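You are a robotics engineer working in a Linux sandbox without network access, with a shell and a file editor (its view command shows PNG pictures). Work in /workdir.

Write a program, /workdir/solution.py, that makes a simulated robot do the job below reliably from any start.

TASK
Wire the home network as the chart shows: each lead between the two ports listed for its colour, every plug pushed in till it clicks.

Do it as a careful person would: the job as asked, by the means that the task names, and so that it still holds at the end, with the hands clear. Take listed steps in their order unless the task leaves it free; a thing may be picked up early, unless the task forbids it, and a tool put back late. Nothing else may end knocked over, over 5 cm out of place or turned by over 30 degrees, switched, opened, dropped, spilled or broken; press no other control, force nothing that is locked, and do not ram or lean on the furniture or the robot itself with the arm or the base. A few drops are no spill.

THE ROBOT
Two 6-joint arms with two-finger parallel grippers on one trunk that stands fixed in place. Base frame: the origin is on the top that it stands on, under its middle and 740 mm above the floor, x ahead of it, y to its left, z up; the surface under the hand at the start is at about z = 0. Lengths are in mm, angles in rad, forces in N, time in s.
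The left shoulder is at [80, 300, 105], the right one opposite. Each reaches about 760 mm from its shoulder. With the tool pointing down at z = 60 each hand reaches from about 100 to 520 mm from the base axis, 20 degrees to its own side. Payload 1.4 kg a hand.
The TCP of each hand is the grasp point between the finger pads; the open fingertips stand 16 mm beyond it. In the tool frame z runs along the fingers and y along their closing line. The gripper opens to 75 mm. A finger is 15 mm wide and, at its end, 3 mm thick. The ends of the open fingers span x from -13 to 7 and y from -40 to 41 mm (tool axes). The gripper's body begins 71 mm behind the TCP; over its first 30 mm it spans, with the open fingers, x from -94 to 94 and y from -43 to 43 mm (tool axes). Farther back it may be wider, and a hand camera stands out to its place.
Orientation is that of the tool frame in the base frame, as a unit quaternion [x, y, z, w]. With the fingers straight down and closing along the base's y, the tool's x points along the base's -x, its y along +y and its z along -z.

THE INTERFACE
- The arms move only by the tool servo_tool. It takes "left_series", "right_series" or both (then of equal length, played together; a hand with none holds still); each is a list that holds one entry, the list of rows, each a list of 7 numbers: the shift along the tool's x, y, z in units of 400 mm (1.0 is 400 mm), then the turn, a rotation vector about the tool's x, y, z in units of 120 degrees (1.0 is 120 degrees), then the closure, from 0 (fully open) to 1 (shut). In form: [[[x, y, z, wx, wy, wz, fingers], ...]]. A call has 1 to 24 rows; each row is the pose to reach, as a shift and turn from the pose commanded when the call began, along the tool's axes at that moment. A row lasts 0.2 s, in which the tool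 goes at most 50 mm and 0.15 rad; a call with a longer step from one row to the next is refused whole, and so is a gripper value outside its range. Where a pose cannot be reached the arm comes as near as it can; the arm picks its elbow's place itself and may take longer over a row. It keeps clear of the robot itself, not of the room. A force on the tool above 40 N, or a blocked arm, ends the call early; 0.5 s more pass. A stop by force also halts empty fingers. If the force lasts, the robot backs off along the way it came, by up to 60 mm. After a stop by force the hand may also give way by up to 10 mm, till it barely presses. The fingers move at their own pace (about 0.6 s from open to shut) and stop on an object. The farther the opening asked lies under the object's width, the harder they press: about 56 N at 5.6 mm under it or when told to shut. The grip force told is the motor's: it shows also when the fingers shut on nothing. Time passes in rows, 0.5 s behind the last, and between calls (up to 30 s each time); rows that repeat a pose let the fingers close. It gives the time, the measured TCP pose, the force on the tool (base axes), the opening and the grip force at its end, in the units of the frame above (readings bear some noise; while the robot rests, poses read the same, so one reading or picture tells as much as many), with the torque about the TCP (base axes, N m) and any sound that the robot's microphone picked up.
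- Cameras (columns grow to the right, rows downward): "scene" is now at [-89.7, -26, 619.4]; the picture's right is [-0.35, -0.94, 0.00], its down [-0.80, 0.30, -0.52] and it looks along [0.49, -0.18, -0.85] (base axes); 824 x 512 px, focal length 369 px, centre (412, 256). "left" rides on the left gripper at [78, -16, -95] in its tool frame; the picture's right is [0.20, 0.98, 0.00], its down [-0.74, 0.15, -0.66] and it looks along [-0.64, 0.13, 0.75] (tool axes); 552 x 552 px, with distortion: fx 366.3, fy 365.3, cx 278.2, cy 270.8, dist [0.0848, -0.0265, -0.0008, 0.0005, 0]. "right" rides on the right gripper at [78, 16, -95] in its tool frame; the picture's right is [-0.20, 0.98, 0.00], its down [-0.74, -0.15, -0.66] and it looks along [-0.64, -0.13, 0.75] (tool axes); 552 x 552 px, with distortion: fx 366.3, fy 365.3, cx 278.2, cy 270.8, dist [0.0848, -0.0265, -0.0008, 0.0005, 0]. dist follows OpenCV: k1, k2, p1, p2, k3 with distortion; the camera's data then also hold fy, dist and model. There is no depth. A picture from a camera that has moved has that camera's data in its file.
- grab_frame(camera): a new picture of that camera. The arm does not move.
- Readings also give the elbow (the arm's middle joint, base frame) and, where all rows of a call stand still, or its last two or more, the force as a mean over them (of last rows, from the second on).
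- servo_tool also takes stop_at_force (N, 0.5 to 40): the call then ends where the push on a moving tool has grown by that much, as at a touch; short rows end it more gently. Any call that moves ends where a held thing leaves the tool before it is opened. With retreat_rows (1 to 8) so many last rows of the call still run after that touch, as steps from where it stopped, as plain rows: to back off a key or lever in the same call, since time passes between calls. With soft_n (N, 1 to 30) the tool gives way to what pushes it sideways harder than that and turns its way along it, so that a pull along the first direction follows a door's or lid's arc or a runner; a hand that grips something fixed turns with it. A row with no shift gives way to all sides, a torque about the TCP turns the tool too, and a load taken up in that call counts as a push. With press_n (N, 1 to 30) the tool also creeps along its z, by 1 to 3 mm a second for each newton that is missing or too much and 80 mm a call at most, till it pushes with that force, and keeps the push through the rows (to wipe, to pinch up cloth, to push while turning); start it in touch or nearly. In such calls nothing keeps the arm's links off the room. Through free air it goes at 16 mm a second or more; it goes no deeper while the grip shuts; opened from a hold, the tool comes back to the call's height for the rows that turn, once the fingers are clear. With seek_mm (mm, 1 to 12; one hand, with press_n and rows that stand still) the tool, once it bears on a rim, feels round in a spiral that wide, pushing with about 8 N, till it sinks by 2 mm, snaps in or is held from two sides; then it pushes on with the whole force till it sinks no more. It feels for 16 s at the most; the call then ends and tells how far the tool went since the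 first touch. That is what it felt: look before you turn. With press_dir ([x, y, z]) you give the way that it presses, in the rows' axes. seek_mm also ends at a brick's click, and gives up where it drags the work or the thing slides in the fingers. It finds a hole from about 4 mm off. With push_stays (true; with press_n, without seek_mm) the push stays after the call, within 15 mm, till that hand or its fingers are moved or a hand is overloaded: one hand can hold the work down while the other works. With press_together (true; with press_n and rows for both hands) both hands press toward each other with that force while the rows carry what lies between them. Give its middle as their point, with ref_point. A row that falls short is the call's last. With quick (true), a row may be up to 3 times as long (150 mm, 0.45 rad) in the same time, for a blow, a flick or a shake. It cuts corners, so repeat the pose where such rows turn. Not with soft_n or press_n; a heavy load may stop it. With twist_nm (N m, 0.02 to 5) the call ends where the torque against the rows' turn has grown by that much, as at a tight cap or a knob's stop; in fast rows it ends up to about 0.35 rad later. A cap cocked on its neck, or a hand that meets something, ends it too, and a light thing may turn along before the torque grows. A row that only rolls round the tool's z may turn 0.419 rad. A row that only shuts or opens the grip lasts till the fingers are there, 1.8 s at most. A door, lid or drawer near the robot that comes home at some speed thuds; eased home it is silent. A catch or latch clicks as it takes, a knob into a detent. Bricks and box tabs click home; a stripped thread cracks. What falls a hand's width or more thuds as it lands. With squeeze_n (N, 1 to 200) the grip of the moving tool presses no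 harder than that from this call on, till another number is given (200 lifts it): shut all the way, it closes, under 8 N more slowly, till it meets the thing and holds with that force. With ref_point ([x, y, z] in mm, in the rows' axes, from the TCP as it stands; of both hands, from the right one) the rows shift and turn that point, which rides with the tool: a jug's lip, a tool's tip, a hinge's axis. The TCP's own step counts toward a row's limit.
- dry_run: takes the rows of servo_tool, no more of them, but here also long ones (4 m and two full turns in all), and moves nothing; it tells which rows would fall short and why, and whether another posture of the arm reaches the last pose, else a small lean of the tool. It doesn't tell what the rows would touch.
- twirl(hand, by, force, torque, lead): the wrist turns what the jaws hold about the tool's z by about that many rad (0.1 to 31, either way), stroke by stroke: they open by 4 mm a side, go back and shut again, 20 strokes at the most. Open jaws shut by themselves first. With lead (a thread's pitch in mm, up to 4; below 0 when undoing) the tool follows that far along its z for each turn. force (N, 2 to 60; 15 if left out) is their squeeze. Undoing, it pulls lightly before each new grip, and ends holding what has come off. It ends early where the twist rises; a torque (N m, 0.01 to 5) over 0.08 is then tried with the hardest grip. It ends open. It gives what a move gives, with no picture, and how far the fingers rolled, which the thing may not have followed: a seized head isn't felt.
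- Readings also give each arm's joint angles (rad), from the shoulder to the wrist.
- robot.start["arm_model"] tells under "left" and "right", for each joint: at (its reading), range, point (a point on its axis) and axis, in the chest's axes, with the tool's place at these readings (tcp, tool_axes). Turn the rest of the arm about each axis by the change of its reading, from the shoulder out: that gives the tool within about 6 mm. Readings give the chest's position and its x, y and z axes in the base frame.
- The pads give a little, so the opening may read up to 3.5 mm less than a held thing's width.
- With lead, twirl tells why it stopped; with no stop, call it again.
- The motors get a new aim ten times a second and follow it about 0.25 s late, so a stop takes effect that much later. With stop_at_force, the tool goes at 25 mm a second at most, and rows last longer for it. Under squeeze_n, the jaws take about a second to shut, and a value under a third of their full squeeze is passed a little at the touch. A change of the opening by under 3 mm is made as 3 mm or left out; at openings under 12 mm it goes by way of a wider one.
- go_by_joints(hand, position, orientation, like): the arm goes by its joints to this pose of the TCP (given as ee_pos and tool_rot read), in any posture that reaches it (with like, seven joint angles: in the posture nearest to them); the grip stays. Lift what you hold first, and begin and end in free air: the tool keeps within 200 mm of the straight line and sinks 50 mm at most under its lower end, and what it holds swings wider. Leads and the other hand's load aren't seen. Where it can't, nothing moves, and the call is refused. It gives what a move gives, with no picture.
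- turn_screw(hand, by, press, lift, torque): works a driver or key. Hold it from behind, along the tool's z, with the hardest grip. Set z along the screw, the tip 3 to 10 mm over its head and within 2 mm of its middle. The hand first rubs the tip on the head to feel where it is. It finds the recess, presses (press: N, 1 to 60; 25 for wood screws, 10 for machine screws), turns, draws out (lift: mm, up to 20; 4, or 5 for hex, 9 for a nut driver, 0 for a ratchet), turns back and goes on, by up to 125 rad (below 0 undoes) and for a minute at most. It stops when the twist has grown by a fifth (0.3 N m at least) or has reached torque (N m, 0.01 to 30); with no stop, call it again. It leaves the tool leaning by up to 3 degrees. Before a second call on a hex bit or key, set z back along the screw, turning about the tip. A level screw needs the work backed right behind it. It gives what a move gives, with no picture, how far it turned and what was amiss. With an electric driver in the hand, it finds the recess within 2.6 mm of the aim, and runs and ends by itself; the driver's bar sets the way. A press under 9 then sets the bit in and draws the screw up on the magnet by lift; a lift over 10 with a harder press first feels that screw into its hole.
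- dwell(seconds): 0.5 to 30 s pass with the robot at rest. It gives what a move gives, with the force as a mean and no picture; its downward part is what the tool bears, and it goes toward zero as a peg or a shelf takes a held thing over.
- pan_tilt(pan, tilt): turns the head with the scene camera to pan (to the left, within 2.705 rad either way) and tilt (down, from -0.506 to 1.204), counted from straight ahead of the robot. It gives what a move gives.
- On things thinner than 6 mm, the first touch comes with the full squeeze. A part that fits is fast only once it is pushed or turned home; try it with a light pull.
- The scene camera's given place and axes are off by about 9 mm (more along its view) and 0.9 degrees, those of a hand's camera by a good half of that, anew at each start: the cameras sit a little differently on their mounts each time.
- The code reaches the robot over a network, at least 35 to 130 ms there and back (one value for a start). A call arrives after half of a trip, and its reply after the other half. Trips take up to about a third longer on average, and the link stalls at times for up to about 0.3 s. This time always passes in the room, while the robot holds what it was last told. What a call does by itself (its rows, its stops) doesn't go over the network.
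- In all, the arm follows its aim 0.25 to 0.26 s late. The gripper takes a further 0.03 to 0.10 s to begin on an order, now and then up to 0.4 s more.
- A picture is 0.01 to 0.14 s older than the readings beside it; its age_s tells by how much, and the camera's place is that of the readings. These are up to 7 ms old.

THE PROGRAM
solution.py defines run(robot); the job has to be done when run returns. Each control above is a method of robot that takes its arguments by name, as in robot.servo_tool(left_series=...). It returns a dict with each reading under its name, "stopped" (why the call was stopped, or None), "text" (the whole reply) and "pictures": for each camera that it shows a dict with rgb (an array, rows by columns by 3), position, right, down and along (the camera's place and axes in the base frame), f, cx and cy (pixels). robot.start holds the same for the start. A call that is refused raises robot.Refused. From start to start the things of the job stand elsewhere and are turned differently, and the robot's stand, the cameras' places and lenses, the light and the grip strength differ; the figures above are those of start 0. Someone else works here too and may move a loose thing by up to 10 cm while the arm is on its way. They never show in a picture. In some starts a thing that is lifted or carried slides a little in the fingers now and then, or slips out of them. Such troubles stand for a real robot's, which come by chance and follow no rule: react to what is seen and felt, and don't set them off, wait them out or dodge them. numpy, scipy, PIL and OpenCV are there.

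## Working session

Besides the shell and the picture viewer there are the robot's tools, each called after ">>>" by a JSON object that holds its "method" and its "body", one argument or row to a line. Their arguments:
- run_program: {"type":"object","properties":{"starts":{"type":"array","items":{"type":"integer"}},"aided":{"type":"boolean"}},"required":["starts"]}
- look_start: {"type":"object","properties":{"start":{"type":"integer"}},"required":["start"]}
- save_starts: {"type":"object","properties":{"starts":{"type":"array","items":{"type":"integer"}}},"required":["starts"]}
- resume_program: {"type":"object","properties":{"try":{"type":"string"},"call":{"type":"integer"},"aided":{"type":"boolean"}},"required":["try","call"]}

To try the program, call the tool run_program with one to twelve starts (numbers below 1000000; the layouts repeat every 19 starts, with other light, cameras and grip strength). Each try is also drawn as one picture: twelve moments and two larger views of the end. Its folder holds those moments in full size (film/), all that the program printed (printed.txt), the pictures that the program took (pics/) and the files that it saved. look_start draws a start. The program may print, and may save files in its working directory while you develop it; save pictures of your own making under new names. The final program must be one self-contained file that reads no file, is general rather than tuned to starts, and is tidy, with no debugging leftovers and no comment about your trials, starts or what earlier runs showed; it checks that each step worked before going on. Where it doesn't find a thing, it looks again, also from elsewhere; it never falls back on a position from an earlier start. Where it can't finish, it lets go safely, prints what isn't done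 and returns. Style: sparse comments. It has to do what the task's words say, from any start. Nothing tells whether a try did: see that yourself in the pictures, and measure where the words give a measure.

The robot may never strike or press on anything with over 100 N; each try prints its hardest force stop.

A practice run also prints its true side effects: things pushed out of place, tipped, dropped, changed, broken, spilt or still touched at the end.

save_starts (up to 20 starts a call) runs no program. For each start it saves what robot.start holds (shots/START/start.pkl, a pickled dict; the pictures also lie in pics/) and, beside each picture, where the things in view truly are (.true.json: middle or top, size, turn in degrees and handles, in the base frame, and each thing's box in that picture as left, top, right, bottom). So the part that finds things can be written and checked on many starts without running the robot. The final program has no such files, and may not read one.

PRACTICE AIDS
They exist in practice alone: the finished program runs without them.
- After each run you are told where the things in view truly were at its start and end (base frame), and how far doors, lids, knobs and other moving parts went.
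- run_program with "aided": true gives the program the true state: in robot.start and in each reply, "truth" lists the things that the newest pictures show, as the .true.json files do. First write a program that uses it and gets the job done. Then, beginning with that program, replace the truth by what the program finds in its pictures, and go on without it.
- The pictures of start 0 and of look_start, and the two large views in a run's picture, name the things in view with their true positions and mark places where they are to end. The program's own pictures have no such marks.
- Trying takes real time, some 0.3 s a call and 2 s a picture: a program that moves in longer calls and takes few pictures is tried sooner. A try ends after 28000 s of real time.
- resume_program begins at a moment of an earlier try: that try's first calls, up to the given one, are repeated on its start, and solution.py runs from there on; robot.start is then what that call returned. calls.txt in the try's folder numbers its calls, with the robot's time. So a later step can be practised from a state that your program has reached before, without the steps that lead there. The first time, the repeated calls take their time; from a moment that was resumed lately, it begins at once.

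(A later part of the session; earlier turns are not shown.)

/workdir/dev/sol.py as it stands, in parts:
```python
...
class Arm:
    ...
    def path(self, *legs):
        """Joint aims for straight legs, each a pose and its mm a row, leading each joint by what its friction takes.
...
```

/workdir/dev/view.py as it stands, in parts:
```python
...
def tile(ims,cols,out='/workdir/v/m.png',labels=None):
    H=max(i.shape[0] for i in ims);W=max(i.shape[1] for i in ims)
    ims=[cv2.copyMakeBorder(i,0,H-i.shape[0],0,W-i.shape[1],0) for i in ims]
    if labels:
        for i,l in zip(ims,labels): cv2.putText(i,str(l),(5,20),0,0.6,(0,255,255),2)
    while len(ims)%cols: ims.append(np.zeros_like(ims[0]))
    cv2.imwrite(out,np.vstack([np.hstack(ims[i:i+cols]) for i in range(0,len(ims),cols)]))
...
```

>>> {"method": "run_program", "body": {
  "starts": [218,219,220,221,222,223,224,225,226,227,228,229]
}}

```text
start 218: the program ran to its end; ended at 1459 s after 838 calls; force stops 0; side effects: none; picture: runs/052_start218/film.png
truly, at the start (base frame, mm): red patch lead middle [285.0, 262.0, 3.0]; red plug middle [380.0, 238.0, 6.0], turned -116.0 degrees; red plug middle [363.0, 202.0, 6.0], turned -116.0 degrees; yellow patch lead middle [326.0, 379.0, 5.0]; yellow plug middle [408.0, 343.0, 6.0], turned -126.0 degrees; yellow plug middle [385.0, 311.0, 6.0], turned -126.0 degrees; green patch lead middle [302.0, -23.0, 3.0]; green plug middle [414.0, -13.0, 6.0], turned -95.0 degrees; green plug middle [411.0, -52.0, 6.0], turned -95.0 degrees; orange patch lead middle [276.0, 167.0, 3.0]; orange plug middle [386.0, 139.0, 6.0], turned -115.0 degrees; orange plug middle [369.0, 102.0, 6.0], turned -115.0 degrees; blue patch lead middle [301.0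, 46.0, 3.0]; blue plug middle [412.0, 63.0, 6.0], turned -92.0 degrees; blue plug middle [411.0, 23.0, 6.0], turned -92.0 degrees; pink patch lead middle [290.0, -250.0, 4.0]
truly, at the end (base frame, mm): red patch lead middle [334.0, 295.0, 17.0]; red plug middle [428.0, 332.0, 28.0], turned -89.0 degrees; red plug middle [428.0, 258.0, 28.0], turned -91.0 degrees; yellow patch lead middle [340.0, 189.0, 21.0]; yellow plug middle [428.0, 222.0, 28.0], turned -90.0 degrees; yellow plug middle [428.0, 152.0, 29.0], turned -90.0 degrees; green patch lead middle [339.0, -34.0, 18.0]; green plug middle [428.0, 90.0, 28.0], turned -88.0 degrees; green plug middle [428.0, -158.0, 28.0], turned -92.0 degrees; orange patch lead middle [327.0, -34.0, 20.0]; orange plug middle [428.0, 59.0, 29.0], turned -90.0 degrees; orange plug middle [428.0, -127.0, 28.0], turned -92.0 degrees; blue patch lead middle [339.0, -97.0, 22.0]; blue plug middle [428.0, 28.0, 28.0], turned -88.0 degrees; blue plug middle [428.0, -221.0, 28.0], turned -91.0 degrees; pink patch lead middle [345.0, -119.0, 20.0]

start 219: the program ran to its end; ended at 1765 s after 1008 calls; force stops 1, the hardest at 40 N; side effects: none; picture: runs/052_start219/film.png
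truly, at the start (base frame, mm): red patch lead middle [315.0, 219.0, 3.0]; red plug middle [410.0, 241.0, 6.0], turned -89.0 degrees; red plug middle [411.0, 201.0, 6.0], turned -89.0 degrees; yellow patch lead middle [310.0, 297.0, 3.0]; yellow plug middle [393.0, 349.0, 6.0], turned -70.0 degrees; yellow plug middle [407.0, 312.0, 6.0], turned -70.0 degrees; green patch lead middle [218.0, -48.0, 3.0]; green plug middle [328.0, -26.0, 6.0], turned -89.0 degrees; green plug middle [329.0, -66.0, 6.0], turned -89.0 degrees; orange patch lead middle [250.0, 75.0, 3.0]; orange plug middle [339.0, 145.0, 6.0], turned -62.0 degrees; orange plug middle [358.0, 110.0, 6.0], turned -62.0 degrees; blue patch lead middle [301.0, -44.0, 9.0]; blue plug middle [375.0, 40.0, 6.0], turned -54.0 degrees; blue plug middle [399.0, 7.0, 6.0], turned -54.0 degrees; pink patch lead middle [301.0, -284.0, 7.0]
truly, at the end (base frame, mm): red patch lead middle [334.0, 295.0, 18.0]; red plug middle [428.0, 332.0, 28.0], turned -89.0 degrees; red plug middle [428.0, 258.0, 29.0], turned -91.0 degrees; yellow patch lead middle [334.0, 187.0, 17.0]; yellow plug middle [428.0, 222.0, 28.0], turned -90.0 degrees; yellow plug middle [428.0, 152.0, 29.0], turned -90.0 degrees; green patch lead middle [362.0, -45.0, 25.0]; green plug middle [428.0, 90.0, 28.0], turned -88.0 degrees; green plug middle [428.0, -159.0, 28.0], turned -91.0 degrees; orange patch lead middle [328.0, -39.0, 23.0]; orange plug middle [428.0, 59.0, 28.0], turned -90.0 degrees; orange plug middle [428.0, -128.0, 28.0], turned -90.0 degrees; blue patch lead middle [359.0, -97.0, 27.0]; blue plug middle [428.0, 28.0, 28.0], turned -88.0 degrees; blue plug middle [428.0, -220.0, 28.0], turned -92.0 degrees; pink patch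 lead middle [348.0, -136.0, 16.0]

start 220: the program ran to its end; ended at 2254 s after 1247 calls; force stops 0; side effects: none; picture: runs/052_start220/film.png
truly, at the start (base frame, mm): red patch lead middle [300.0, 281.0, 3.0]; red plug middle [398.0, 278.0, 6.0], turned -104.0 degrees; red plug middle [388.0, 239.0, 6.0], turned -103.0 degrees; yellow patch lead middle [233.0, 302.0, 5.0]; yellow plug middle [315.0, 362.0, 6.0], turned -64.0 degrees; yellow plug middle [330.0, 309.0, 8.0], turned -71.0 degrees; green patch lead middle [256.0, -13.0, 4.0]; green plug middle [358.0, 35.0, 7.0], turned -75.0 degrees; green plug middle [369.0, -4.0, 6.0], turned -75.0 degrees; orange patch lead middle [298.0, 184.0, 3.0]; orange plug middle [411.0, 189.0, 6.0], turned -98.0 degrees; orange plug middle [405.0, 149.0, 6.0], turned -98.0 degrees; blue patch lead middle [350.0, 29.0, 3.0]; blue plug middle [453.0, 75.0, 6.0], turned -76.0 degrees; blue plug middle [463.0, 36.0, 6.0], turned -76.0 degrees; pink patch lead middle [315.0, -207.0, 3.0]
truly, at the end (base frame, mm): red patch lead middle [384.0, 344.0, 17.0]; red plug middle [478.0, 382.0, 28.0], turned -90.0 degrees; red plug middle [478.0, 308.0, 28.0], turned -90.0 degrees; yellow patch lead middle [383.0, 238.0, 18.0]; yellow plug middle [478.0, 272.0, 28.0], turned -90.0 degrees; yellow plug middle [478.0, 203.0, 29.0], turned -90.0 degrees; green patch lead middle [416.0, 4.0, 22.0]; green plug middle [478.0, 140.0, 28.0], turned -88.0 degrees; green plug middle [477.0, -108.0, 27.0], turned -93.0 degrees; orange patch lead middle [377.0, 15.0, 20.0]; orange plug middle [478.0, 110.0, 29.0], turned -91.0 degrees; orange plug middle [477.0, -78.0, 29.0], turned -90.0 degrees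; blue patch lead middle [412.0, -37.0, 25.0]; blue plug middle [478.0, -170.0, 29.0], turned -92.0 degrees; blue plug middle [478.0, 78.0, 28.0], turned -89.0 degrees; pink patch lead middle [394.0, -76.0, 16.0]

start 221: the program ran to its end; ended at 1646 s after 945 calls; force stops 0; side effects: none; picture: runs/052_start221/film.png
truly, at the start (base frame, mm): red patch lead middle [266.0, 284.0, 3.0]; red plug middle [364.0, 276.0, 6.0], turned -107.0 degrees; red plug middle [352.0, 238.0, 6.0], turned -107.0 degrees; yellow patch lead middle [360.0, 300.0, 3.0]; yellow plug middle [440.0, 280.0, 6.0], turned -95.0 degrees; yellow plug middle [437.0, 240.0, 6.0], turned -95.0 degrees; green patch lead middle [299.0, -68.0, 3.0]; green plug middle [378.0, 12.0, 6.0], turned -55.0 degrees; green plug middle [401.0, -21.0, 6.0], turned -55.0 degrees; orange patch lead middle [342.0, 211.0, 3.0]; orange plug middle [455.0, 198.0, 6.0], turned -112.0 degrees; orange plug middle [440.0, 161.0, 6.0], turned -112.0 degrees; blue patch lead middle [310.0, 120.0, 3.0]; blue plug middle [422.0, 108.0, 6.0], turned -107.0 degrees; blue plug middle [410.0, 69.0, 6.0], turned -107.0 degrees; pink patch lead middle [335.0, -197.0, 9.0]
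truly, at the end (base frame, mm): red patch lead middle [383.0, 345.0, 16.0]; red plug middle [477.0, 382.0, 28.0], turned -89.0 degrees; red plug middle [478.0, 308.0, 28.0], turned -91.0 degrees; yellow patch lead middle [397.0, 247.0, 20.0]; yellow plug middle [478.0, 202.0, 28.0], turned -90.0 degrees; yellow plug middle [478.0, 272.0, 28.0], turned -89.0 degrees; green patch lead middle [440.0, 40.0, 29.0]; green plug middle [478.0, 141.0, 28.0], turned -91.0 degrees; green plug middle [478.0, -108.0, 28.0], turned -92.0 degrees; orange patch lead middle [377.0, 12.0, 20.0]; orange plug middle [477.0, 109.0, 28.0], turned -90.0 degrees; orange plug middle [478.0, -77.0, 28.0], turned -92.0 degrees; blue patch lead middle [389.0, -48.0, 23.0]; blue plug middle [478.0, 78.0, 28.0], turned -88.0 degrees; blue plug middle [478.0, -171.0, 28.0], turned -90.0 degrees; pink patch lead middle [398.0, -68.0, 21.0]

start 222: the program ran to its end; ended at 1611 s after 921 calls; force stops 0; side effects: none; picture: runs/052_start222/film.png
truly, at the start (base frame, mm): red patch lead middle [295.0, 224.0, 20.0]; red plug middle [392.0, 219.0, 9.0], turned 177.0 degrees; red plug middle [378.0, 180.0, 7.0], turned -152.0 degrees; yellow patch lead middle [317.0, 263.0, 3.0]; yellow plug middle [397.0, 319.0, 6.0], turned -68.0 degrees; yellow plug middle [413.0, 282.0, 6.0], turned -67.0 degrees; green patch lead middle [228.0, -40.0, 4.0]; green plug middle [341.0, -24.0, 6.0], turned -89.0 degrees; green plug middle [337.0, -53.0, 6.0], turned -86.0 degrees; orange patch lead middle [241.0, 129.0, 3.0]; orange plug middle [352.0, 152.0, 6.0], turned -89.0 degrees; orange plug middle [353.0, 112.0, 6.0], turned -89.0 degrees; blue patch lead middle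 [290.0, 9.0, 3.0]; blue plug middle [387.0, 56.0, 6.0], turned -64.0 degrees; blue plug middle [405.0, 20.0, 6.0], turned -64.0 degrees; pink patch lead middle [304.0, -180.0, 3.0]
truly, at the end (base frame, mm): red patch lead middle [334.0, 294.0, 17.0]; red plug middle [428.0, 332.0, 28.0], turned -89.0 degrees; red plug middle [428.0, 258.0, 28.0], turned -90.0 degrees; yellow patch lead middle [334.0, 188.0, 17.0]; yellow plug middle [428.0, 222.0, 28.0], turned -90.0 degrees; yellow plug middle [428.0, 153.0, 28.0], turned -91.0 degrees; green patch lead middle [340.0, -36.0, 15.0]; green plug middle [428.0, 90.0, 28.0], turned -88.0 degrees; green plug middle [428.0, -158.0, 28.0], turned -92.0 degrees; orange patch lead middle [327.0, -35.0, 20.0]; orange plug middle [428.0, 59.0, 28.0], turned -90.0 degrees; orange plug middle [428.0, -128.0, 28.0], turned -91.0 degrees; blue patch lead middle [339.0, -94.0, 22.0]; blue plug middle [428.0, 28.0, 28.0], turned -88.0 degrees; blue plug middle [428.0, -221.0, 28.0], turned -91.0 degrees; pink patch lead middle [339.0, -123.0, 19.0]

start 223: the program ran to its end; ended at 2154 s after 1225 calls; force stops 0; side effects: none; picture: runs/052_start223/film.png
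truly, at the start (base frame, mm): red patch lead middle [365.0, 255.0, 3.0]; red plug middle [462.0, 235.0, 6.0], turned -113.0 degrees; red plug middle [445.0, 199.0, 6.0], turned -115.0 degrees; yellow patch lead middle [258.0, 287.0, 4.0]; yellow plug middle [340.0, 339.0, 6.0], turned -69.0 degrees; yellow plug middle [353.0, 308.0, 6.0], turned -66.0 degrees; green patch lead middle [317.0, -66.0, 3.0]; green plug middle [421.0, -34.0, 6.0], turned -74.0 degrees; green plug middle [431.0, -73.0, 6.0], turned -74.0 degrees; orange patch lead middle [280.0, 125.0, 4.0]; orange plug middle [394.0, 145.0, 6.0], turned -86.0 degrees; orange plug middle [387.0, 123.0, 6.0], turned -79.0 degrees; blue patch lead middle [282.0, 73.0, 4.0]; blue plug middle [393.0, 69.0, 6.0], turned -102.0 degrees; blue plug middle [389.0, 31.0, 6.0], turned -102.0 degrees; pink patch lead middle [337.0, -262.0, 3.0]
truly, at the end (base frame, mm): red patch lead middle [384.0, 294.0, 18.0]; red plug middle [478.0, 332.0, 28.0], turned -89.0 degrees; red plug middle [478.0, 258.0, 29.0], turned -90.0 degrees; yellow patch lead middle [384.0, 187.0, 17.0]; yellow plug middle [478.0, 222.0, 28.0], turned -90.0 degrees; yellow plug middle [478.0, 153.0, 29.0], turned -91.0 degrees; green patch lead middle [390.0, -29.0, 16.0]; green plug middle [478.0, 90.0, 28.0], turned -88.0 degrees; green plug middle [478.0, -158.0, 28.0], turned -92.0 degrees; orange patch lead middle [384.0, -48.0, 25.0]; orange plug middle [478.0, 59.0, 29.0], turned -90.0 degrees; orange plug middle [478.0, -128.0, 28.0], turned -89.0 degrees; blue patch lead middle [388.0, -92.0, 22.0]; blue plug middle [478.0, 28.0, 28.0], turned -89.0 degrees; blue plug middle [477.0, -220.0, 28.0], turned -93.0 degrees; pink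 patch lead middle [389.0, -127.0, 18.0]

start 224: the program ran to its end; ended at 1817 s after 1028 calls; force stops 0; side effects: none; picture: runs/052_start224/film.png
truly, at the start (base frame, mm): red patch lead middle [303.0, 148.0, 3.0]; red plug middle [398.0, 174.0, 6.0], turned -86.0 degrees; red plug middle [400.0, 135.0, 6.0], turned -86.0 degrees; yellow patch lead middle [340.0, 288.0, 3.0]; yellow plug middle [436.0, 307.0, 6.0], turned -90.0 degrees; yellow plug middle [436.0, 267.0, 6.0], turned -90.0 degrees; green patch lead middle [306.0, -95.0, 4.0]; green plug middle [405.0, -46.0, 6.0], turned -79.0 degrees; green plug middle [424.0, -101.0, 7.0], turned -84.0 degrees; orange patch lead middle [281.0, 71.0, 3.0]; orange plug middle [393.0, 96.0, 6.0], turned -86.0 degrees; orange plug middle [391.0, 55.0, 6.0], turned -86.0 degrees; blue patch lead middle [316.0, 45.0, 5.0]; blue plug middle [432.0, 17.0, 6.0], turned -111.0 degrees; blue plug middle [401.0, -21.0, 6.0], turned -113.0 degrees; pink patch lead middle [354.0, -295.0, 3.0]
truly, at the end (base frame, mm): red patch lead middle [384.0, 244.0, 18.0]; red plug middle [478.0, 282.0, 28.0], turned -90.0 degrees; red plug middle [478.0, 208.0, 29.0], turned -90.0 degrees; yellow patch lead middle [384.0, 137.0, 17.0]; yellow plug middle [478.0, 172.0, 28.0], turned -90.0 degrees; yellow plug middle [478.0, 103.0, 28.0], turned -91.0 degrees; green patch lead middle [425.0, -79.0, 21.0]; green plug middle [478.0, 40.0, 28.0], turned -88.0 degrees; green plug middle [478.0, -208.0, 28.0], turned -92.0 degrees; orange patch lead middle [388.0, -96.0, 27.0]; orange plug middle [478.0, 9.0, 28.0], turned -90.0 degrees; orange plug middle [478.0, -177.0, 28.0], turned -92.0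 degrees; blue patch lead middle [389.0, -145.0, 20.0]; blue plug middle [478.0, -22.0, 28.0], turned -89.0 degrees; blue plug middle [478.0, -270.0, 28.0], turned -92.0 degrees; pink patch lead middle [391.0, -174.0, 19.0]

start 225: the program ran to its end; ended at 1374 s after 822 calls; force stops 0; side effects: none; picture: runs/052_start225/film.png
truly, at the start (base frame, mm): red patch lead middle [349.0, 224.0, 3.0]; red plug middle [444.0, 248.0, 6.0], turned -88.0 degrees; red plug middle [446.0, 208.0, 6.0], turned -88.0 degrees; yellow patch lead middle [361.0, 321.0, 3.0]; yellow plug middle [445.0, 371.0, 6.0], turned -71.0 degrees; yellow plug middle [458.0, 333.0, 6.0], turned -71.0 degrees; green patch lead middle [316.0, -15.0, 3.0]; green plug middle [426.0, -29.0, 6.0], turned -109.0 degrees; green plug middle [416.0, -68.0, 6.0], turned -109.0 degrees; orange patch lead middle [293.0, 165.0, 3.0]; orange plug middle [406.0, 169.0, 6.0], turned -98.0 degrees; orange plug middle [400.0, 129.0, 6.0], turned -98.0 degrees; blue patch lead middle [313.0, 65.0, 3.0]; blue plug middle [429.0, 65.0, 6.0], turned -97.0 degrees; blue plug middle [417.0, 34.0, 6.0], turned -96.0 degrees; pink patch lead middle [273.0, -249.0, 3.0]
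truly, at the end (base frame, mm): red patch lead middle [384.0, 294.0, 17.0]; red plug middle [478.0, 332.0, 28.0], turned -89.0 degrees; red plug middle [478.0, 258.0, 28.0], turned -90.0 degrees; yellow patch lead middle [384.0, 187.0, 17.0]; yellow plug middle [478.0, 222.0, 28.0], turned -90.0 degrees; yellow plug middle [478.0, 153.0, 28.0], turned -91.0 degrees; green patch lead middle [389.0, -34.0, 17.0]; green plug middle [478.0, 90.0, 28.0], turned -88.0 degrees; green plug middle [478.0, -158.0, 28.0], turned -92.0 degrees; orange patch lead middle [377.0, -35.0, 20.0]; orange plug middle [478.0, 59.0, 28.0], turned -90.0 degrees; orange plug middle [478.0, -128.0, 28.0], turned -91.0 degrees; blue patch lead middle [388.0, -96.0, 21.0]; blue plug middle [478.0, 28.0, 28.0], turned -88.0 degrees; blue plug middle [478.0, -220.0, 28.0], turned -92.0 degrees; pink patch lead middle [389.0, -127.0, 19.0]

start 226: the program ran to its end; ended at 1997 s after 1098 calls; force stops 0; side effects: none; picture: runs/052_start226/film.png
truly, at the start (base frame, mm): red patch lead middle [208.0, 223.0, 6.0]; red plug middle [305.0, 218.0, 7.0], turned -107.0 degrees; red plug middle [296.0, 177.0, 7.0], turned -106.0 degrees; yellow patch lead middle [295.0, 244.0, 3.0]; yellow plug middle [375.0, 270.0, 6.0], turned -61.0 degrees; yellow plug middle [394.0, 235.0, 6.0], turned -63.0 degrees; green patch lead middle [286.0, -54.0, 3.0]; green plug middle [395.0, -24.0, 6.0], turned -84.0 degrees; green plug middle [399.0, -63.0, 6.0], turned -84.0 degrees; orange patch lead middle [292.0, 181.0, 3.0]; orange plug middle [400.0, 145.0, 6.0], turned -119.0 degrees; orange plug middle [380.0, 110.0, 6.0], turned -119.0 degrees; blue patch lead middle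 [279.0, 69.0, 3.0]; blue plug middle [392.0, 65.0, 6.0], turned -102.0 degrees; blue plug middle [383.0, 26.0, 6.0], turned -102.0 degrees; pink patch lead middle [250.0, -198.0, 3.0]
truly, at the end (base frame, mm): red patch lead middle [338.0, 296.0, 17.0]; red plug middle [428.0, 259.0, 28.0], turned -92.0 degrees; red plug middle [428.0, 331.0, 28.0], turned -88.0 degrees; yellow patch lead middle [341.0, 213.0, 20.0]; yellow plug middle [428.0, 222.0, 28.0], turned -89.0 degrees; yellow plug middle [428.0, 153.0, 29.0], turned -91.0 degrees; green patch lead middle [339.0, -32.0, 15.0]; green plug middle [428.0, 90.0, 28.0], turned -89.0 degrees; green plug middle [428.0, -158.0, 28.0], turned -92.0 degrees; orange patch lead middle [327.0, -32.0, 19.0]; orange plug middle [428.0, 59.0, 28.0], turned -89.0 degrees; orange plug middle [428.0, -128.0, 28.0], turned -91.0 degrees; blue patch lead middle [339.0, -96.0, 20.0]; blue plug middle [428.0, 28.0, 28.0], turned -89.0 degrees; blue plug middle [428.0, -220.0, 28.0], turned -92.0 degrees; pink patch lead middle [356.0, -128.0, 24.0]

start 227: the program ran to its end; ended at 2011 s after 1167 calls; force stops 0; side effects: none; picture: runs/052_start227/film.png
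truly, at the start (base frame, mm): red patch lead middle [253.0, 301.0, 3.0]; red plug middle [346.0, 270.0, 6.0], turned -121.0 degrees; red plug middle [325.0, 235.0, 6.0], turned -121.0 degrees; yellow patch lead middle [365.0, 295.0, 3.0]; yellow plug middle [451.0, 308.0, 6.0], turned -75.0 degrees; yellow plug middle [462.0, 269.0, 6.0], turned -75.0 degrees; green patch lead middle [311.0, 14.0, 3.0]; green plug middle [421.0, 41.0, 6.0], turned -87.0 degrees; green plug middle [423.0, 1.0, 6.0], turned -87.0 degrees; orange patch lead middle [327.0, 133.0, 4.0]; orange plug middle [420.0, 207.0, 6.0], turned -59.0 degrees; orange plug middle [430.0, 163.0, 6.0], turned -58.0 degrees; blue patch lead middle [279.0, 102.0, 3.0]; blue plug middle [393.0, 116.0, 6.0], turned -92.0 degrees; blue plug middle [385.0, 60.0, 6.0], turned -101.0 degrees; pink patch lead middle [272.0, -173.0, 3.0]
truly, at the end (base frame, mm): red patch lead middle [390.0, 345.0, 16.0]; red plug middle [478.0, 308.0, 28.0], turned -92.0 degrees; red plug middle [478.0, 381.0, 28.0], turned -88.0 degrees; yellow patch lead middle [391.0, 229.0, 19.0]; yellow plug middle [478.0, 202.0, 29.0], turned -90.0 degrees; yellow plug middle [478.0, 271.0, 28.0], turned -88.0 degrees; green patch lead middle [389.0, 16.0, 17.0]; green plug middle [477.0, 140.0, 28.0], turned -88.0 degrees; green plug middle [478.0, -108.0, 28.0], turned -92.0 degrees; orange patch lead middle [427.0, 9.0, 37.0]; orange plug middle [478.0, 109.0, 29.0], turned -89.0 degrees; orange plug middle [478.0, -78.0, 28.0], turned -91.0 degrees; blue patch lead middle [417.0, -27.0, 31.0]; blue plug middle [478.0, -170.0, 28.0], turned -92.0 degrees; blue plug middle [478.0, 79.0, 28.0], turned -90.0 degrees; pink patch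 lead middle [406.0, -77.0, 24.0]

start 228: the program ran to its end; ended at 1437 s after 821 calls; force stops 0; side effects: none; picture: runs/052_start228/film.png
truly, at the start (base frame, mm): red patch lead middle [334.0, 148.0, 3.0]; red plug middle [429.0, 173.0, 6.0], turned -87.0 degrees; red plug middle [431.0, 133.0, 6.0], turned -87.0 degrees; yellow patch lead middle [327.0, 272.0, 3.0]; yellow plug middle [419.0, 305.0, 6.0], turned -83.0 degrees; yellow plug middle [424.0, 265.0, 6.0], turned -83.0 degrees; green patch lead middle [349.0, -147.0, 3.0]; green plug middle [441.0, -82.0, 6.0], turned -65.0 degrees; green plug middle [458.0, -118.0, 6.0], turned -65.0 degrees; orange patch lead middle [284.0, 70.0, 3.0]; orange plug middle [396.0, 84.0, 6.0], turned -93.0 degrees; orange plug middle [394.0, 44.0, 6.0], turned -93.0 degrees; blue patch lead middle [275.0, 3.0, 3.0]; blue plug middle [388.0, 8.0, 6.0], turned -98.0 degrees; blue plug middle [383.0, -32.0, 6.0], turned -98.0 degrees; pink patch lead middle [210.0, -282.0, 3.0]
truly, at the end (base frame, mm): red patch lead middle [384.0, 244.0, 17.0]; red plug middle [478.0, 282.0, 28.0], turned -89.0 degrees; red plug middle [478.0, 208.0, 28.0], turned -91.0 degrees; yellow patch lead middle [384.0, 137.0, 17.0]; yellow plug middle [478.0, 172.0, 28.0], turned -89.0 degrees; yellow plug middle [478.0, 103.0, 29.0], turned -91.0 degrees; green patch lead middle [440.0, -61.0, 28.0]; green plug middle [478.0, 41.0, 28.0], turned -90.0 degrees; green plug middle [478.0, -208.0, 28.0], turned -92.0 degrees; orange patch lead middle [377.0, -84.0, 19.0]; orange plug middle [478.0, 9.0, 28.0], turned -90.0 degrees; orange plug middle [478.0, -177.0, 28.0], turned -92.0 degrees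; blue patch lead middle [389.0, -147.0, 21.0]; blue plug middle [478.0, -22.0, 28.0], turned -88.0 degrees; blue plug middle [478.0, -270.0, 28.0], turned -92.0 degrees; pink patch lead middle [389.0, -178.0, 19.0]

start 229: the program ran to its end; ended at 4391 s after 2818 calls; force stops 0; side effects: none; picture: runs/052_start229/film.png
truly, at the start (base frame, mm): red patch lead middle [249.0, 241.0, 5.0]; red plug middle [344.0, 231.0, 6.0], turned -109.0 degrees; red plug middle [338.0, 194.0, 6.0], turned -108.0 degrees; yellow patch lead middle [263.0, 292.0, 5.0]; yellow plug middle [360.0, 320.0, 6.0], turned -84.0 degrees; yellow plug middle [358.0, 282.0, 6.0], turned -83.0 degrees; green patch lead middle [160.0, 8.0, 3.0]; green plug middle [268.0, -23.0, 6.0], turned -115.0 degrees; green plug middle [251.0, -59.0, 6.0], turned -116.0 degrees; orange patch lead middle [210.0, 140.0, 3.0]; orange plug middle [322.0, 152.0, 6.0], turned -94.0 degrees; orange plug middle [319.0, 112.0, 6.0], turned -94.0 degrees; blue patch lead middle [184.0, 38.0, 7.0]; blue plug middle [291.0, 73.0, 6.0], turned -82.0 degrees; blue plug middle [297.0, 35.0, 7.0], turned -83.0 degrees; pink patch lead middle [236.0, -245.0, 3.0]
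truly, at the end (base frame, mm): red patch lead middle [292.0, 266.0, 16.0]; red plug middle [377.0, 331.0, 28.0], turned -88.0 degrees; red plug middle [378.0, 258.0, 28.0], turned -89.0 degrees; yellow patch lead middle [292.0, 217.0, 19.0]; yellow plug middle [378.0, 222.0, 28.0], turned -92.0 degrees; yellow plug middle [378.0, 153.0, 29.0], turned -92.0 degrees; green patch lead middle [318.0, -22.0, 15.0]; green plug middle [378.0, -158.0, 28.0], turned -92.0 degrees; green plug middle [378.0, 91.0, 28.0], turned -92.0 degrees; orange patch lead middle [277.0, -33.0, 19.0]; orange plug middle [378.0, 60.0, 28.0], turned -90.0 degrees; orange plug middle [378.0, -127.0, 28.0], turned -92.0 degrees; blue patch lead middle [288.0, -95.0, 20.0]; blue plug middle [378.0, 28.0, 28.0], turned -88.0 degrees; blue plug middle [377.0, -220.0, 28.0], turned -93.0 degrees; pink patch lead middle [-20.0, -150.0, 3.0]
Not done: the pink lead is not in switch 6.
Not done: the pink lead is not in panel E.
```

```bash
cd /workdir; cat runs/052_start*/printed.txt; ls runs/052_start229 runs/052_start229/film; ls runs/052_start229/pics | wc -l; ls runs/052_start229/pics | grep scene | grep png | tr '\n' ' '; cat dev/view.py; cat dev/mv.py; head -5 runs/052_start229/calls.txt | cut -c1-300
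```

```text
Not done: the pink lead is not in switch 6.
Not done: the pink lead is not in panel E.
runs/052_start229:
calls.txt
film
film.png
pics
printed.txt
solution.py

runs/052_start229/film:
00_0s.png
01_2601s.png
02_3114s.png
03_3363s.png
04_3674s.png
05_3789s.png
06_3960s.png
07_4086s.png
08_4204s.png
09_4263s.png
10_4321s.png
11_4391s.png
1660
000_scene.png 002_scene.png 028_scene.png 052_scene.png 077_scene.png 1007_scene.png 101_scene.png 1021_scene.png 1038_scene.png 1070_scene.png 1107_scene.png 1138_scene.png 1169_scene.png 1202_scene.png 1237_scene.png 1270_scene.png 128_scene.png 1305_scene.png 1342_scene.png 1361_scene.png 1381_scene.png 138_scene.png 1414_scene.png 1448_scene.png 1456_scene.png 1496_scene.png 154_scene.png 1555_scene.png 1564_scene.png 1578_scene.png 1591_scene.png 1600_scene.png 1614_scene.png 1631_scene.png 1640_scene.png 1654_scene.png 1673_scene.png 1682_scene.png 1712_scene.png 1721_scene.png 1735_scene.png 1752_scene.png 1761_scene.png 1787_scene.png 1796_scene.png 1828_scene.png 1837_scene.png 1851_scene.png 1868_scene.png 1877_scene.png 1891_scene.png 1908_scene.png 190_scene.png 1917_scene.png 1931_scene.png 1948_scene.png 1957_scene.png 1971_scene.png 1984_scene.png 1993_scene.png 2007_scene.png 2024_scene.png 2033_scene.png 2047_scene.png 2064_scene.png 2073_scene.png 2103_scene.png 2112_scene.png 2126_scene.png 2143_scene.png 2152_scene.png 2178_scene.png 2207_scene.png 2237_scene.png 2246_scene.png 224_scene.png 2276_scene.png 2285_scene.png 2299_scene.png 2316_scene.png 2325_scene.png 2339_scene.png 2356_scene.png 2365_scene.png 2379_scene.png 2396_scene.png 2405_scene.png 2419_scene.png 2438_scene.png 2447_scene.png 244_scene.png 2461_scene.png 2478_scene.png 2487_scene.png 2501_scene.png 2518_scene.png 2527_scene.png 2553_scene.png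 2562_scene.png 2576_scene.png 2595_scene.png 2604_scene.png 2634_scene.png 2643_scene.png 264_scene.png 2675_scene.png 2684_scene.png 2702_scene.png 2719_scene.png 2728_scene.png 2742_scene.png 2759_scene.png 2768_scene.png 2782_scene.png 2799_scene.png 2808_scene.png 2822_scene.png 2839_scene.png 308_scene.png 378_scene.png 411_scene.png 420_scene.png 457_scene.png 466_scene.png 493_scene.png 502_scene.png 516_scene.png 533_scene.png 543_scene.png 557_scene.png 574_scene.png 583_scene.png 597_scene.png 616_scene.png 625_scene.png 639_scene.png 656_scene.png 665_scene.png 679_scene.png 696_scene.png 705_scene.png 719_scene.png 736_scene.png 745_scene.png 777_scene.png 786_scene.png 800_scene.png 809_scene.png 818_scene.png 848_scene.png 857_scene.png 883_scene.png 892_scene.png 906_scene.png 923_scene.png 932_scene.png 946_scene.png 965_scene.png 974_scene.png 988_scene.png 997_scene.png import cv2,numpy as np,sys,glob,pickle
import os
_c={}
def log(run):
    if run not in _c:
        L=[]
        for name in sorted(glob.glob(sorted(glob.glob(f'/workdir/runs/{run}*'),key=len)[0]+'/log*.pkl')):
            f=open(name,'rb');part=[]
            try:
                while 1: part.append(pickle.load(f))
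            except (EOFError,pickle.UnpicklingError): pass
            at=next((e[1]-i+1 for i,e in enumerate(part) if i and e[0]=='note' and isinstance(e[1],int) and part[i-1][0]=='grab_frame'),len(L))
            L+=[('gap',{},{})]*(at-len(L))+part
        _c[run]=L
    return _c[run]
def pic(run,k,cam=None):
    P=log(run)[k][2]['pictures']
    p=P[cam] if cam else list(P.values())[0]
    if p['rgb'].ndim<3: p={**p,'rgb':cv2.imdecode(p['rgb'],1)}
    return p
def img(run,k,cam=None):
    im=pic(run,k,cam)['rgb'][:,:,::-1]
    return np.ascontiguousarray(im[::-1,::-1] if im.shape[0]==552 else im)
def crop(im,x,y,w,h,s):
    return cv2.resize(im[y:y+h,x:x+w],None,fx=s,fy=s,interpolation=cv2.INTER_CUBIC)
def tile(ims,cols,out='/workdir/v/m.png',labels=None):
    H=max(i.shape[0] for i in ims);W=max(i.shape[1] for i in ims)
    ims=[cv2.copyMakeBorder(i,0,H-i.shape[0],0,W-i.shape[1],0) for i in ims]
    if labels:
        for i,l in zip(ims,labels): cv2.putText(i,str(l),(5,20),0,0.6,(0,255,255),2)
    while len(ims)%cols: ims.append(np.zeros_like(ims[0]))
    cv2.imwrite(out,np.vstack([np.hstack(ims[i:i+cols]) for i in range(0,len(ims),cols)]))
if __name__=='__main__':
    run=sys.argv[1];cols=int(sys.argv[2]);sc=float(sys.argv[3]);ks=[]
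    for a in sys.argv[4:]:
        if '-' in a: lo,hi=map(int,a.split('-')); ks+=[k for k in range(lo,min(hi+1,len(log(run)))) if log(run)[k][2].get('pictures')]
        else: ks.append(int(a))
    ims=[img(run,k) for k in ks]
    ims=[cv2.resize(i,None,fx=sc*552/i.shape[1],fy=sc*552/i.shape[1],interpolation=cv2.INTER_AREA) for i in ims]
    tile(ims,cols,labels=ks)
# python3 mv.py cols scale NN:k:k-k ... : whole pictures (the last at or before k, or all in a range)
from view import *
import view
cols=int(sys.argv[1]);sc=float(sys.argv[2]);ims=[];lab=[]
for a in sys.argv[3:]:
    run,*r=a.split(':');run=run if '_' in run else os.environ['R']+'_start'+run;L=log(run);ks=[]
    for x in r:
        if '-' in x: lo,hi=map(int,x.split('-'));ks+=[k for k in range(lo,min(hi+1,len(L))) if L[k][0]=='grab_frame']
        else:
            k=min(int(x),len(L)-1)
            while L[k][0] not in('grab_frame','gap'): k-=1
            ks+=[k]*(L[k][0]!='gap')
    for k in ks:
        i=img(run,k);i=np.uint8(255*(i/255.)**float(os.environ.get('G',1)));f=sc*552/i.shape[1];ims.append(cv2.resize(i,None,fx=f,fy=f,interpolation=cv2.INTER_AREA));lab.append(f'{run[9:]}:{k}')
    view._c.clear()
tile(ims,cols,labels=lab)
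1 1.3 s pan_tilt
2 1.4 s grab_frame
3 3.9 s go_by_joints
4 5.8 s servo_tool
5 5.9 s grab_frame
```

View /workdir/runs/052_start229/film.png

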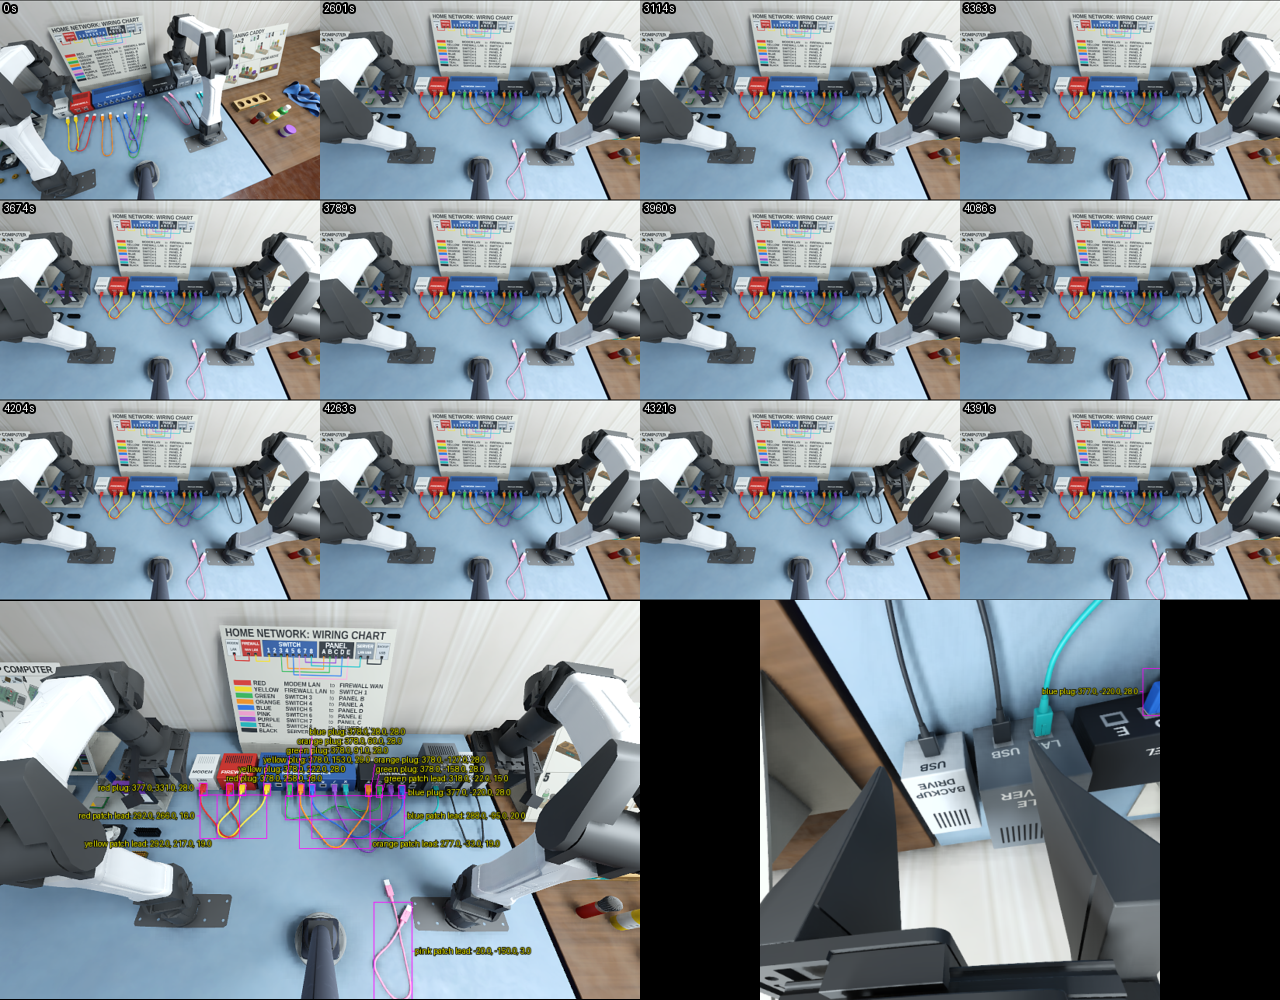

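```bash
cd /workdir/dev; cat > pv.py <<'EOF'
# python pv.py RUN cols scale k k-k ... : the program's pictures from pics/
import sys,glob,cv2,os,numpy as np
from view import tile
run=sys.argv[1];cols=int(sys.argv[2]);sc=float(sys.argv[3])
F={int(os.path.basename(f).split('_')[0]):f for f in glob.glob(f'/workdir/runs/{run}/pics/*.png')}
ks=[]
for a in sys.argv[4:]:
    if '-' in a: lo,hi=map(int,a.split('-'));ks+=[k for k in sorted(F) if lo<=k<=hi]
    else: ks.append(int(a))
ims=[]
for k in ks:
    i=cv2.imread(F[k])
    if i.shape[0]==552: i=np.ascontiguousarray(i[::-1,::-1])
    f=sc*552/i.shape[1];ims.append(cv2.resize(i,None,fx=f,fy=f,interpolation=cv2.INTER_AREA))
tile(ims,cols,labels=[os.path.basename(F[k])[:-4] for k in ks])
EOF
python pv.py 052_start229 3 1.1 2 28 52 77 101 128 138 154 190 224 244 264
```

```text
(no output)
```

View /workdir/v/m.png

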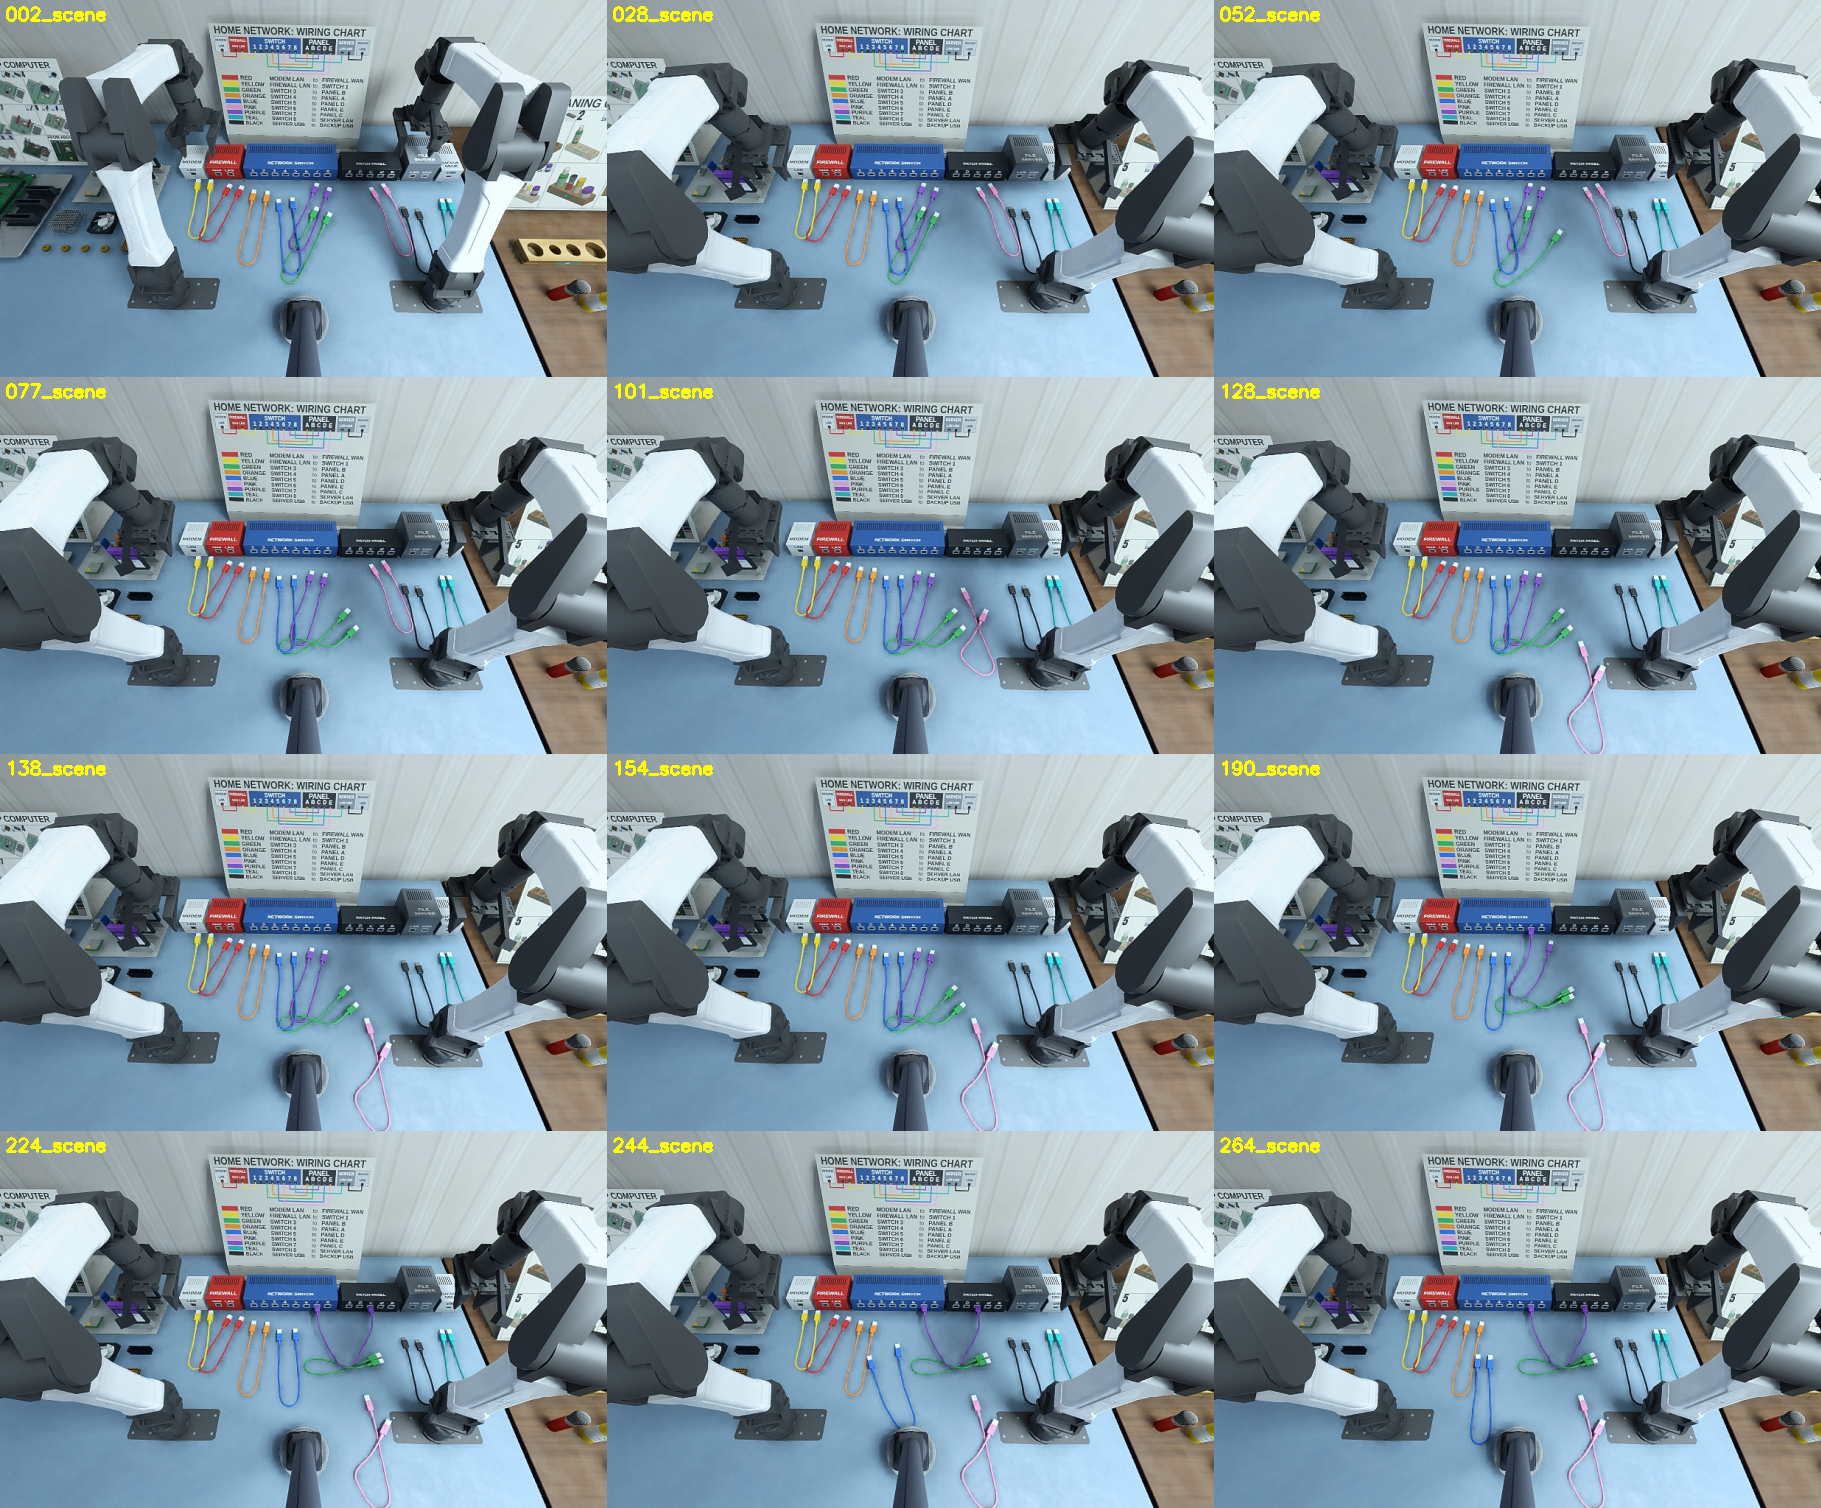

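```bash
cd /workdir/dev; python pv.py 052_start229 5 0.7 78-138; sed -n 76,130p ../runs/052_start229/calls.txt | tr '\n' ';'; sed -n '/def wishes/,/def targets/p' ../src/h_task.py
```

```text
76 160.6 s grab_frame;77 161.8 s servo_tool;78 166.4 s servo_tool;79 168.7 s servo_tool;80 170.7 s servo_tool;81 172.1 s servo_tool;82 174.3 s servo_tool;83 174.3 s grab_frame;84 180.5 s servo_tool;85 180.6 s grab_frame;86 183.8 s servo_tool;87 189.3 s servo_tool;88 190.9 s servo_tool;89 190.9 s grab_frame;90 193.4 s servo_tool;91 193.5 s grab_frame;92 194.4 s servo_tool;93 196.7 s servo_tool;94 197.5 s servo_tool;95 199.1 s servo_tool;96 199.9 s servo_tool;97 200.0 s grab_frame;98 201.2 s servo_tool;99 203.6 s servo_tool;100 204.4 s servo_tool;101 205.9 s servo_tool;102 206.9 s servo_tool;103 207.7 s go_by_joints;104 211.3 s servo_tool;105 211.4 s grab_frame;106 217.6 s servo_tool;107 217.7 s grab_frame;108 220.6 s servo_tool;109 223.0 s servo_tool;110 223.1 s grab_frame;111 226.2 s servo_tool;112 226.2 s grab_frame;113 228.4 s servo_tool;114 228.5 s grab_frame;115 234.9 s servo_tool;116 234.9 s grab_frame;117 238.0 s servo_tool;118 240.6 s servo_tool;119 240.7 s grab_frame;120 243.5 s servo_tool;121 243.6 s grab_frame;122 245.9 s servo_tool;123 249.1 s servo_tool;124 249.2 s grab_frame;125 252.0 s servo_tool;126 252.1 s grab_frame;127 255.5 s servo_tool;128 255.5 s grab_frame;129 262.0 s servo_tool;130 262.0 s grab_frame;    def wishes(self, colour, plug, mate, ahead):
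        """Where a plug would lie best, and how far to its left its mate will follow it."""
        if len(self.open_ports(colour)) == 1:
            port = next(port for port in CHART[colour] if port in self.plugged)
            side = np.sign(heading(plug)) if 45 < abs(heading(plug)) / DEG < 135 else inward(colour, port)
            bend = lying(colour, 5 - leg_length(colour), PORTS[port] + 30 * side)
            return [bend @ turn(leg) @ shift(leg_length(colour) - 65) @ turn(nose - leg) @ shift(50)
                    for leg, nose in side * SPREADS], 0.0
        side = 0.0 if mate is None else np.sign(middle_of(plug)[1] - middle_of(mate)[1])
        place = lying(colour, *WAITING[colour])
        if mate is not None and np.linalg.norm((mate - place)[:2, 3]) < 55 and not any(
                self.blocks(colour, middle_of(mate), other) for other in ahead):
            return [lying(colour, mate[0, 3], mate[1, 3] + 42 * side)], 0.0
        return [place @ shift(0, 20 * side)], -40 * side * (plug[0, 3] > place[0, 3] + 60)

    def ways(self, colour, plug, holds, y):
        """The hands and holds that can take a plug. After a failure another comes first."""
        hands = self.hands_for(y)[::(-1) ** self.rebuffs[colour]]
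        ways = [(hand, hold) for hold in holds for hand in hands if hand.takes(colour, plug, hold)]
        plain = [way for way in ways if way[1][1] != np.pi]
        turned = self.fumbles[colour] % max(len(plain), 1)
        return plain[turned:] + plain[:turned] + ways[len(plain):]

    def fit_for(self, colour, target):
        """Whether a hand that reaches an open port of this lead can take a plug from here."""
        return any(hand.takes(colour, target, along=-4) and any(
            hand.reaches(grasp_pose(colour, seat(port, 15))) for port in self.open_ports(colour)) for hand in self.hands)

    def move_plug(self, colour, plug, mate, ahead=()):
        """Lays a plug in a clear place, from where it can be taken to its port."""
        self.overview()
        wishes, beside = self.wishes(colour, plug, mate, ahead)
        targets, ways = self.spots(colour, wishes, mate, ahead, beside), self.ways(colour, plug, FIRM + LIGHT, plug[1, 3])
        way = next(((hand, hold) for target in targets if ways and self.fit_for(colour, target) for hand, hold in ways
                    if all(hand.takes(colour, partly_turned(plug, target, share), (hold[0], np.pi * (hold[1] == np.pi)))
                           for share in (1, 0.5))), None)
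        if ways and not way and self.fetches[colour] % 2:
            way = ways[0]
        if way:
            with suppress(Cramped):
                self.pick(way[0], colour, plug, way[1])
                return self.set_down(way[0], targets, mate, beside)
        return self.fetch(colour, plug, mate, ahead)

    def fetch(self, colour, plug, mate, ahead=()):
        """Draws a plug that cannot be taken, or is not in sight, into the open by its cord."""
        self.overview()
        self.fetches[colour] += 1
        anchored = len(self.open_ports(colour)) == 1
        # Where the legs touch, a line may jump from one to the other, so each end of the lead takes a turn as its start.
        if plug is not None and (self.fetches[colour] % 2 or not anchored):
            line, beyond = self.cord(colour, plug)[::-1], 45
        elif anchored:
            line = self.cord(colour)
            beyond = lead_length(colour) - 40 - STEP * len(line)
        else:
            line, beyond = self.cord(colour)[::(-1) ** self.fetches[colour]], 5
        reach = beyond + STEP * np.arange(len(line))[::-1]
        cost = (60 * on_grid(cv2.blur(self.other_leads(colour), (9, 9)), line) + 0.08 * reach
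                + 12 * ramp(line[:, 0], -110, -50) + 3 * np.cos(reach / 8 + 2 * self.fetches[colour]))
        for k in np.argsort(cost):
            if not (2 <= k < len(line) - 2 and 60 < reach[k] < leg_length(colour) - 30 and line[k, 0] < -65):
                continue
            way = np.arctan2(*(line[k + 2] - line[k - 2])[1::-1])
            for hand, yaw in [(hand, way + a) for hand in self.hands_for(line[k, 1]) for a in (0, np.pi)]:
                if all(hand.reaches(hand_pose((*line[k, :2], z), yaw)) for z in (16, CRUISE)):
                    self.scene = self.located = None
                    self.use(hand).pinch(colour, line[k - 2:k + 3], yaw, reach[k])
                    return self.set_down(hand, self.targets(hand, mate, ahead), mate)
        raise Cramped("the cord is out of reach")

    def targets(self, hand, mate, ahead=()):
```

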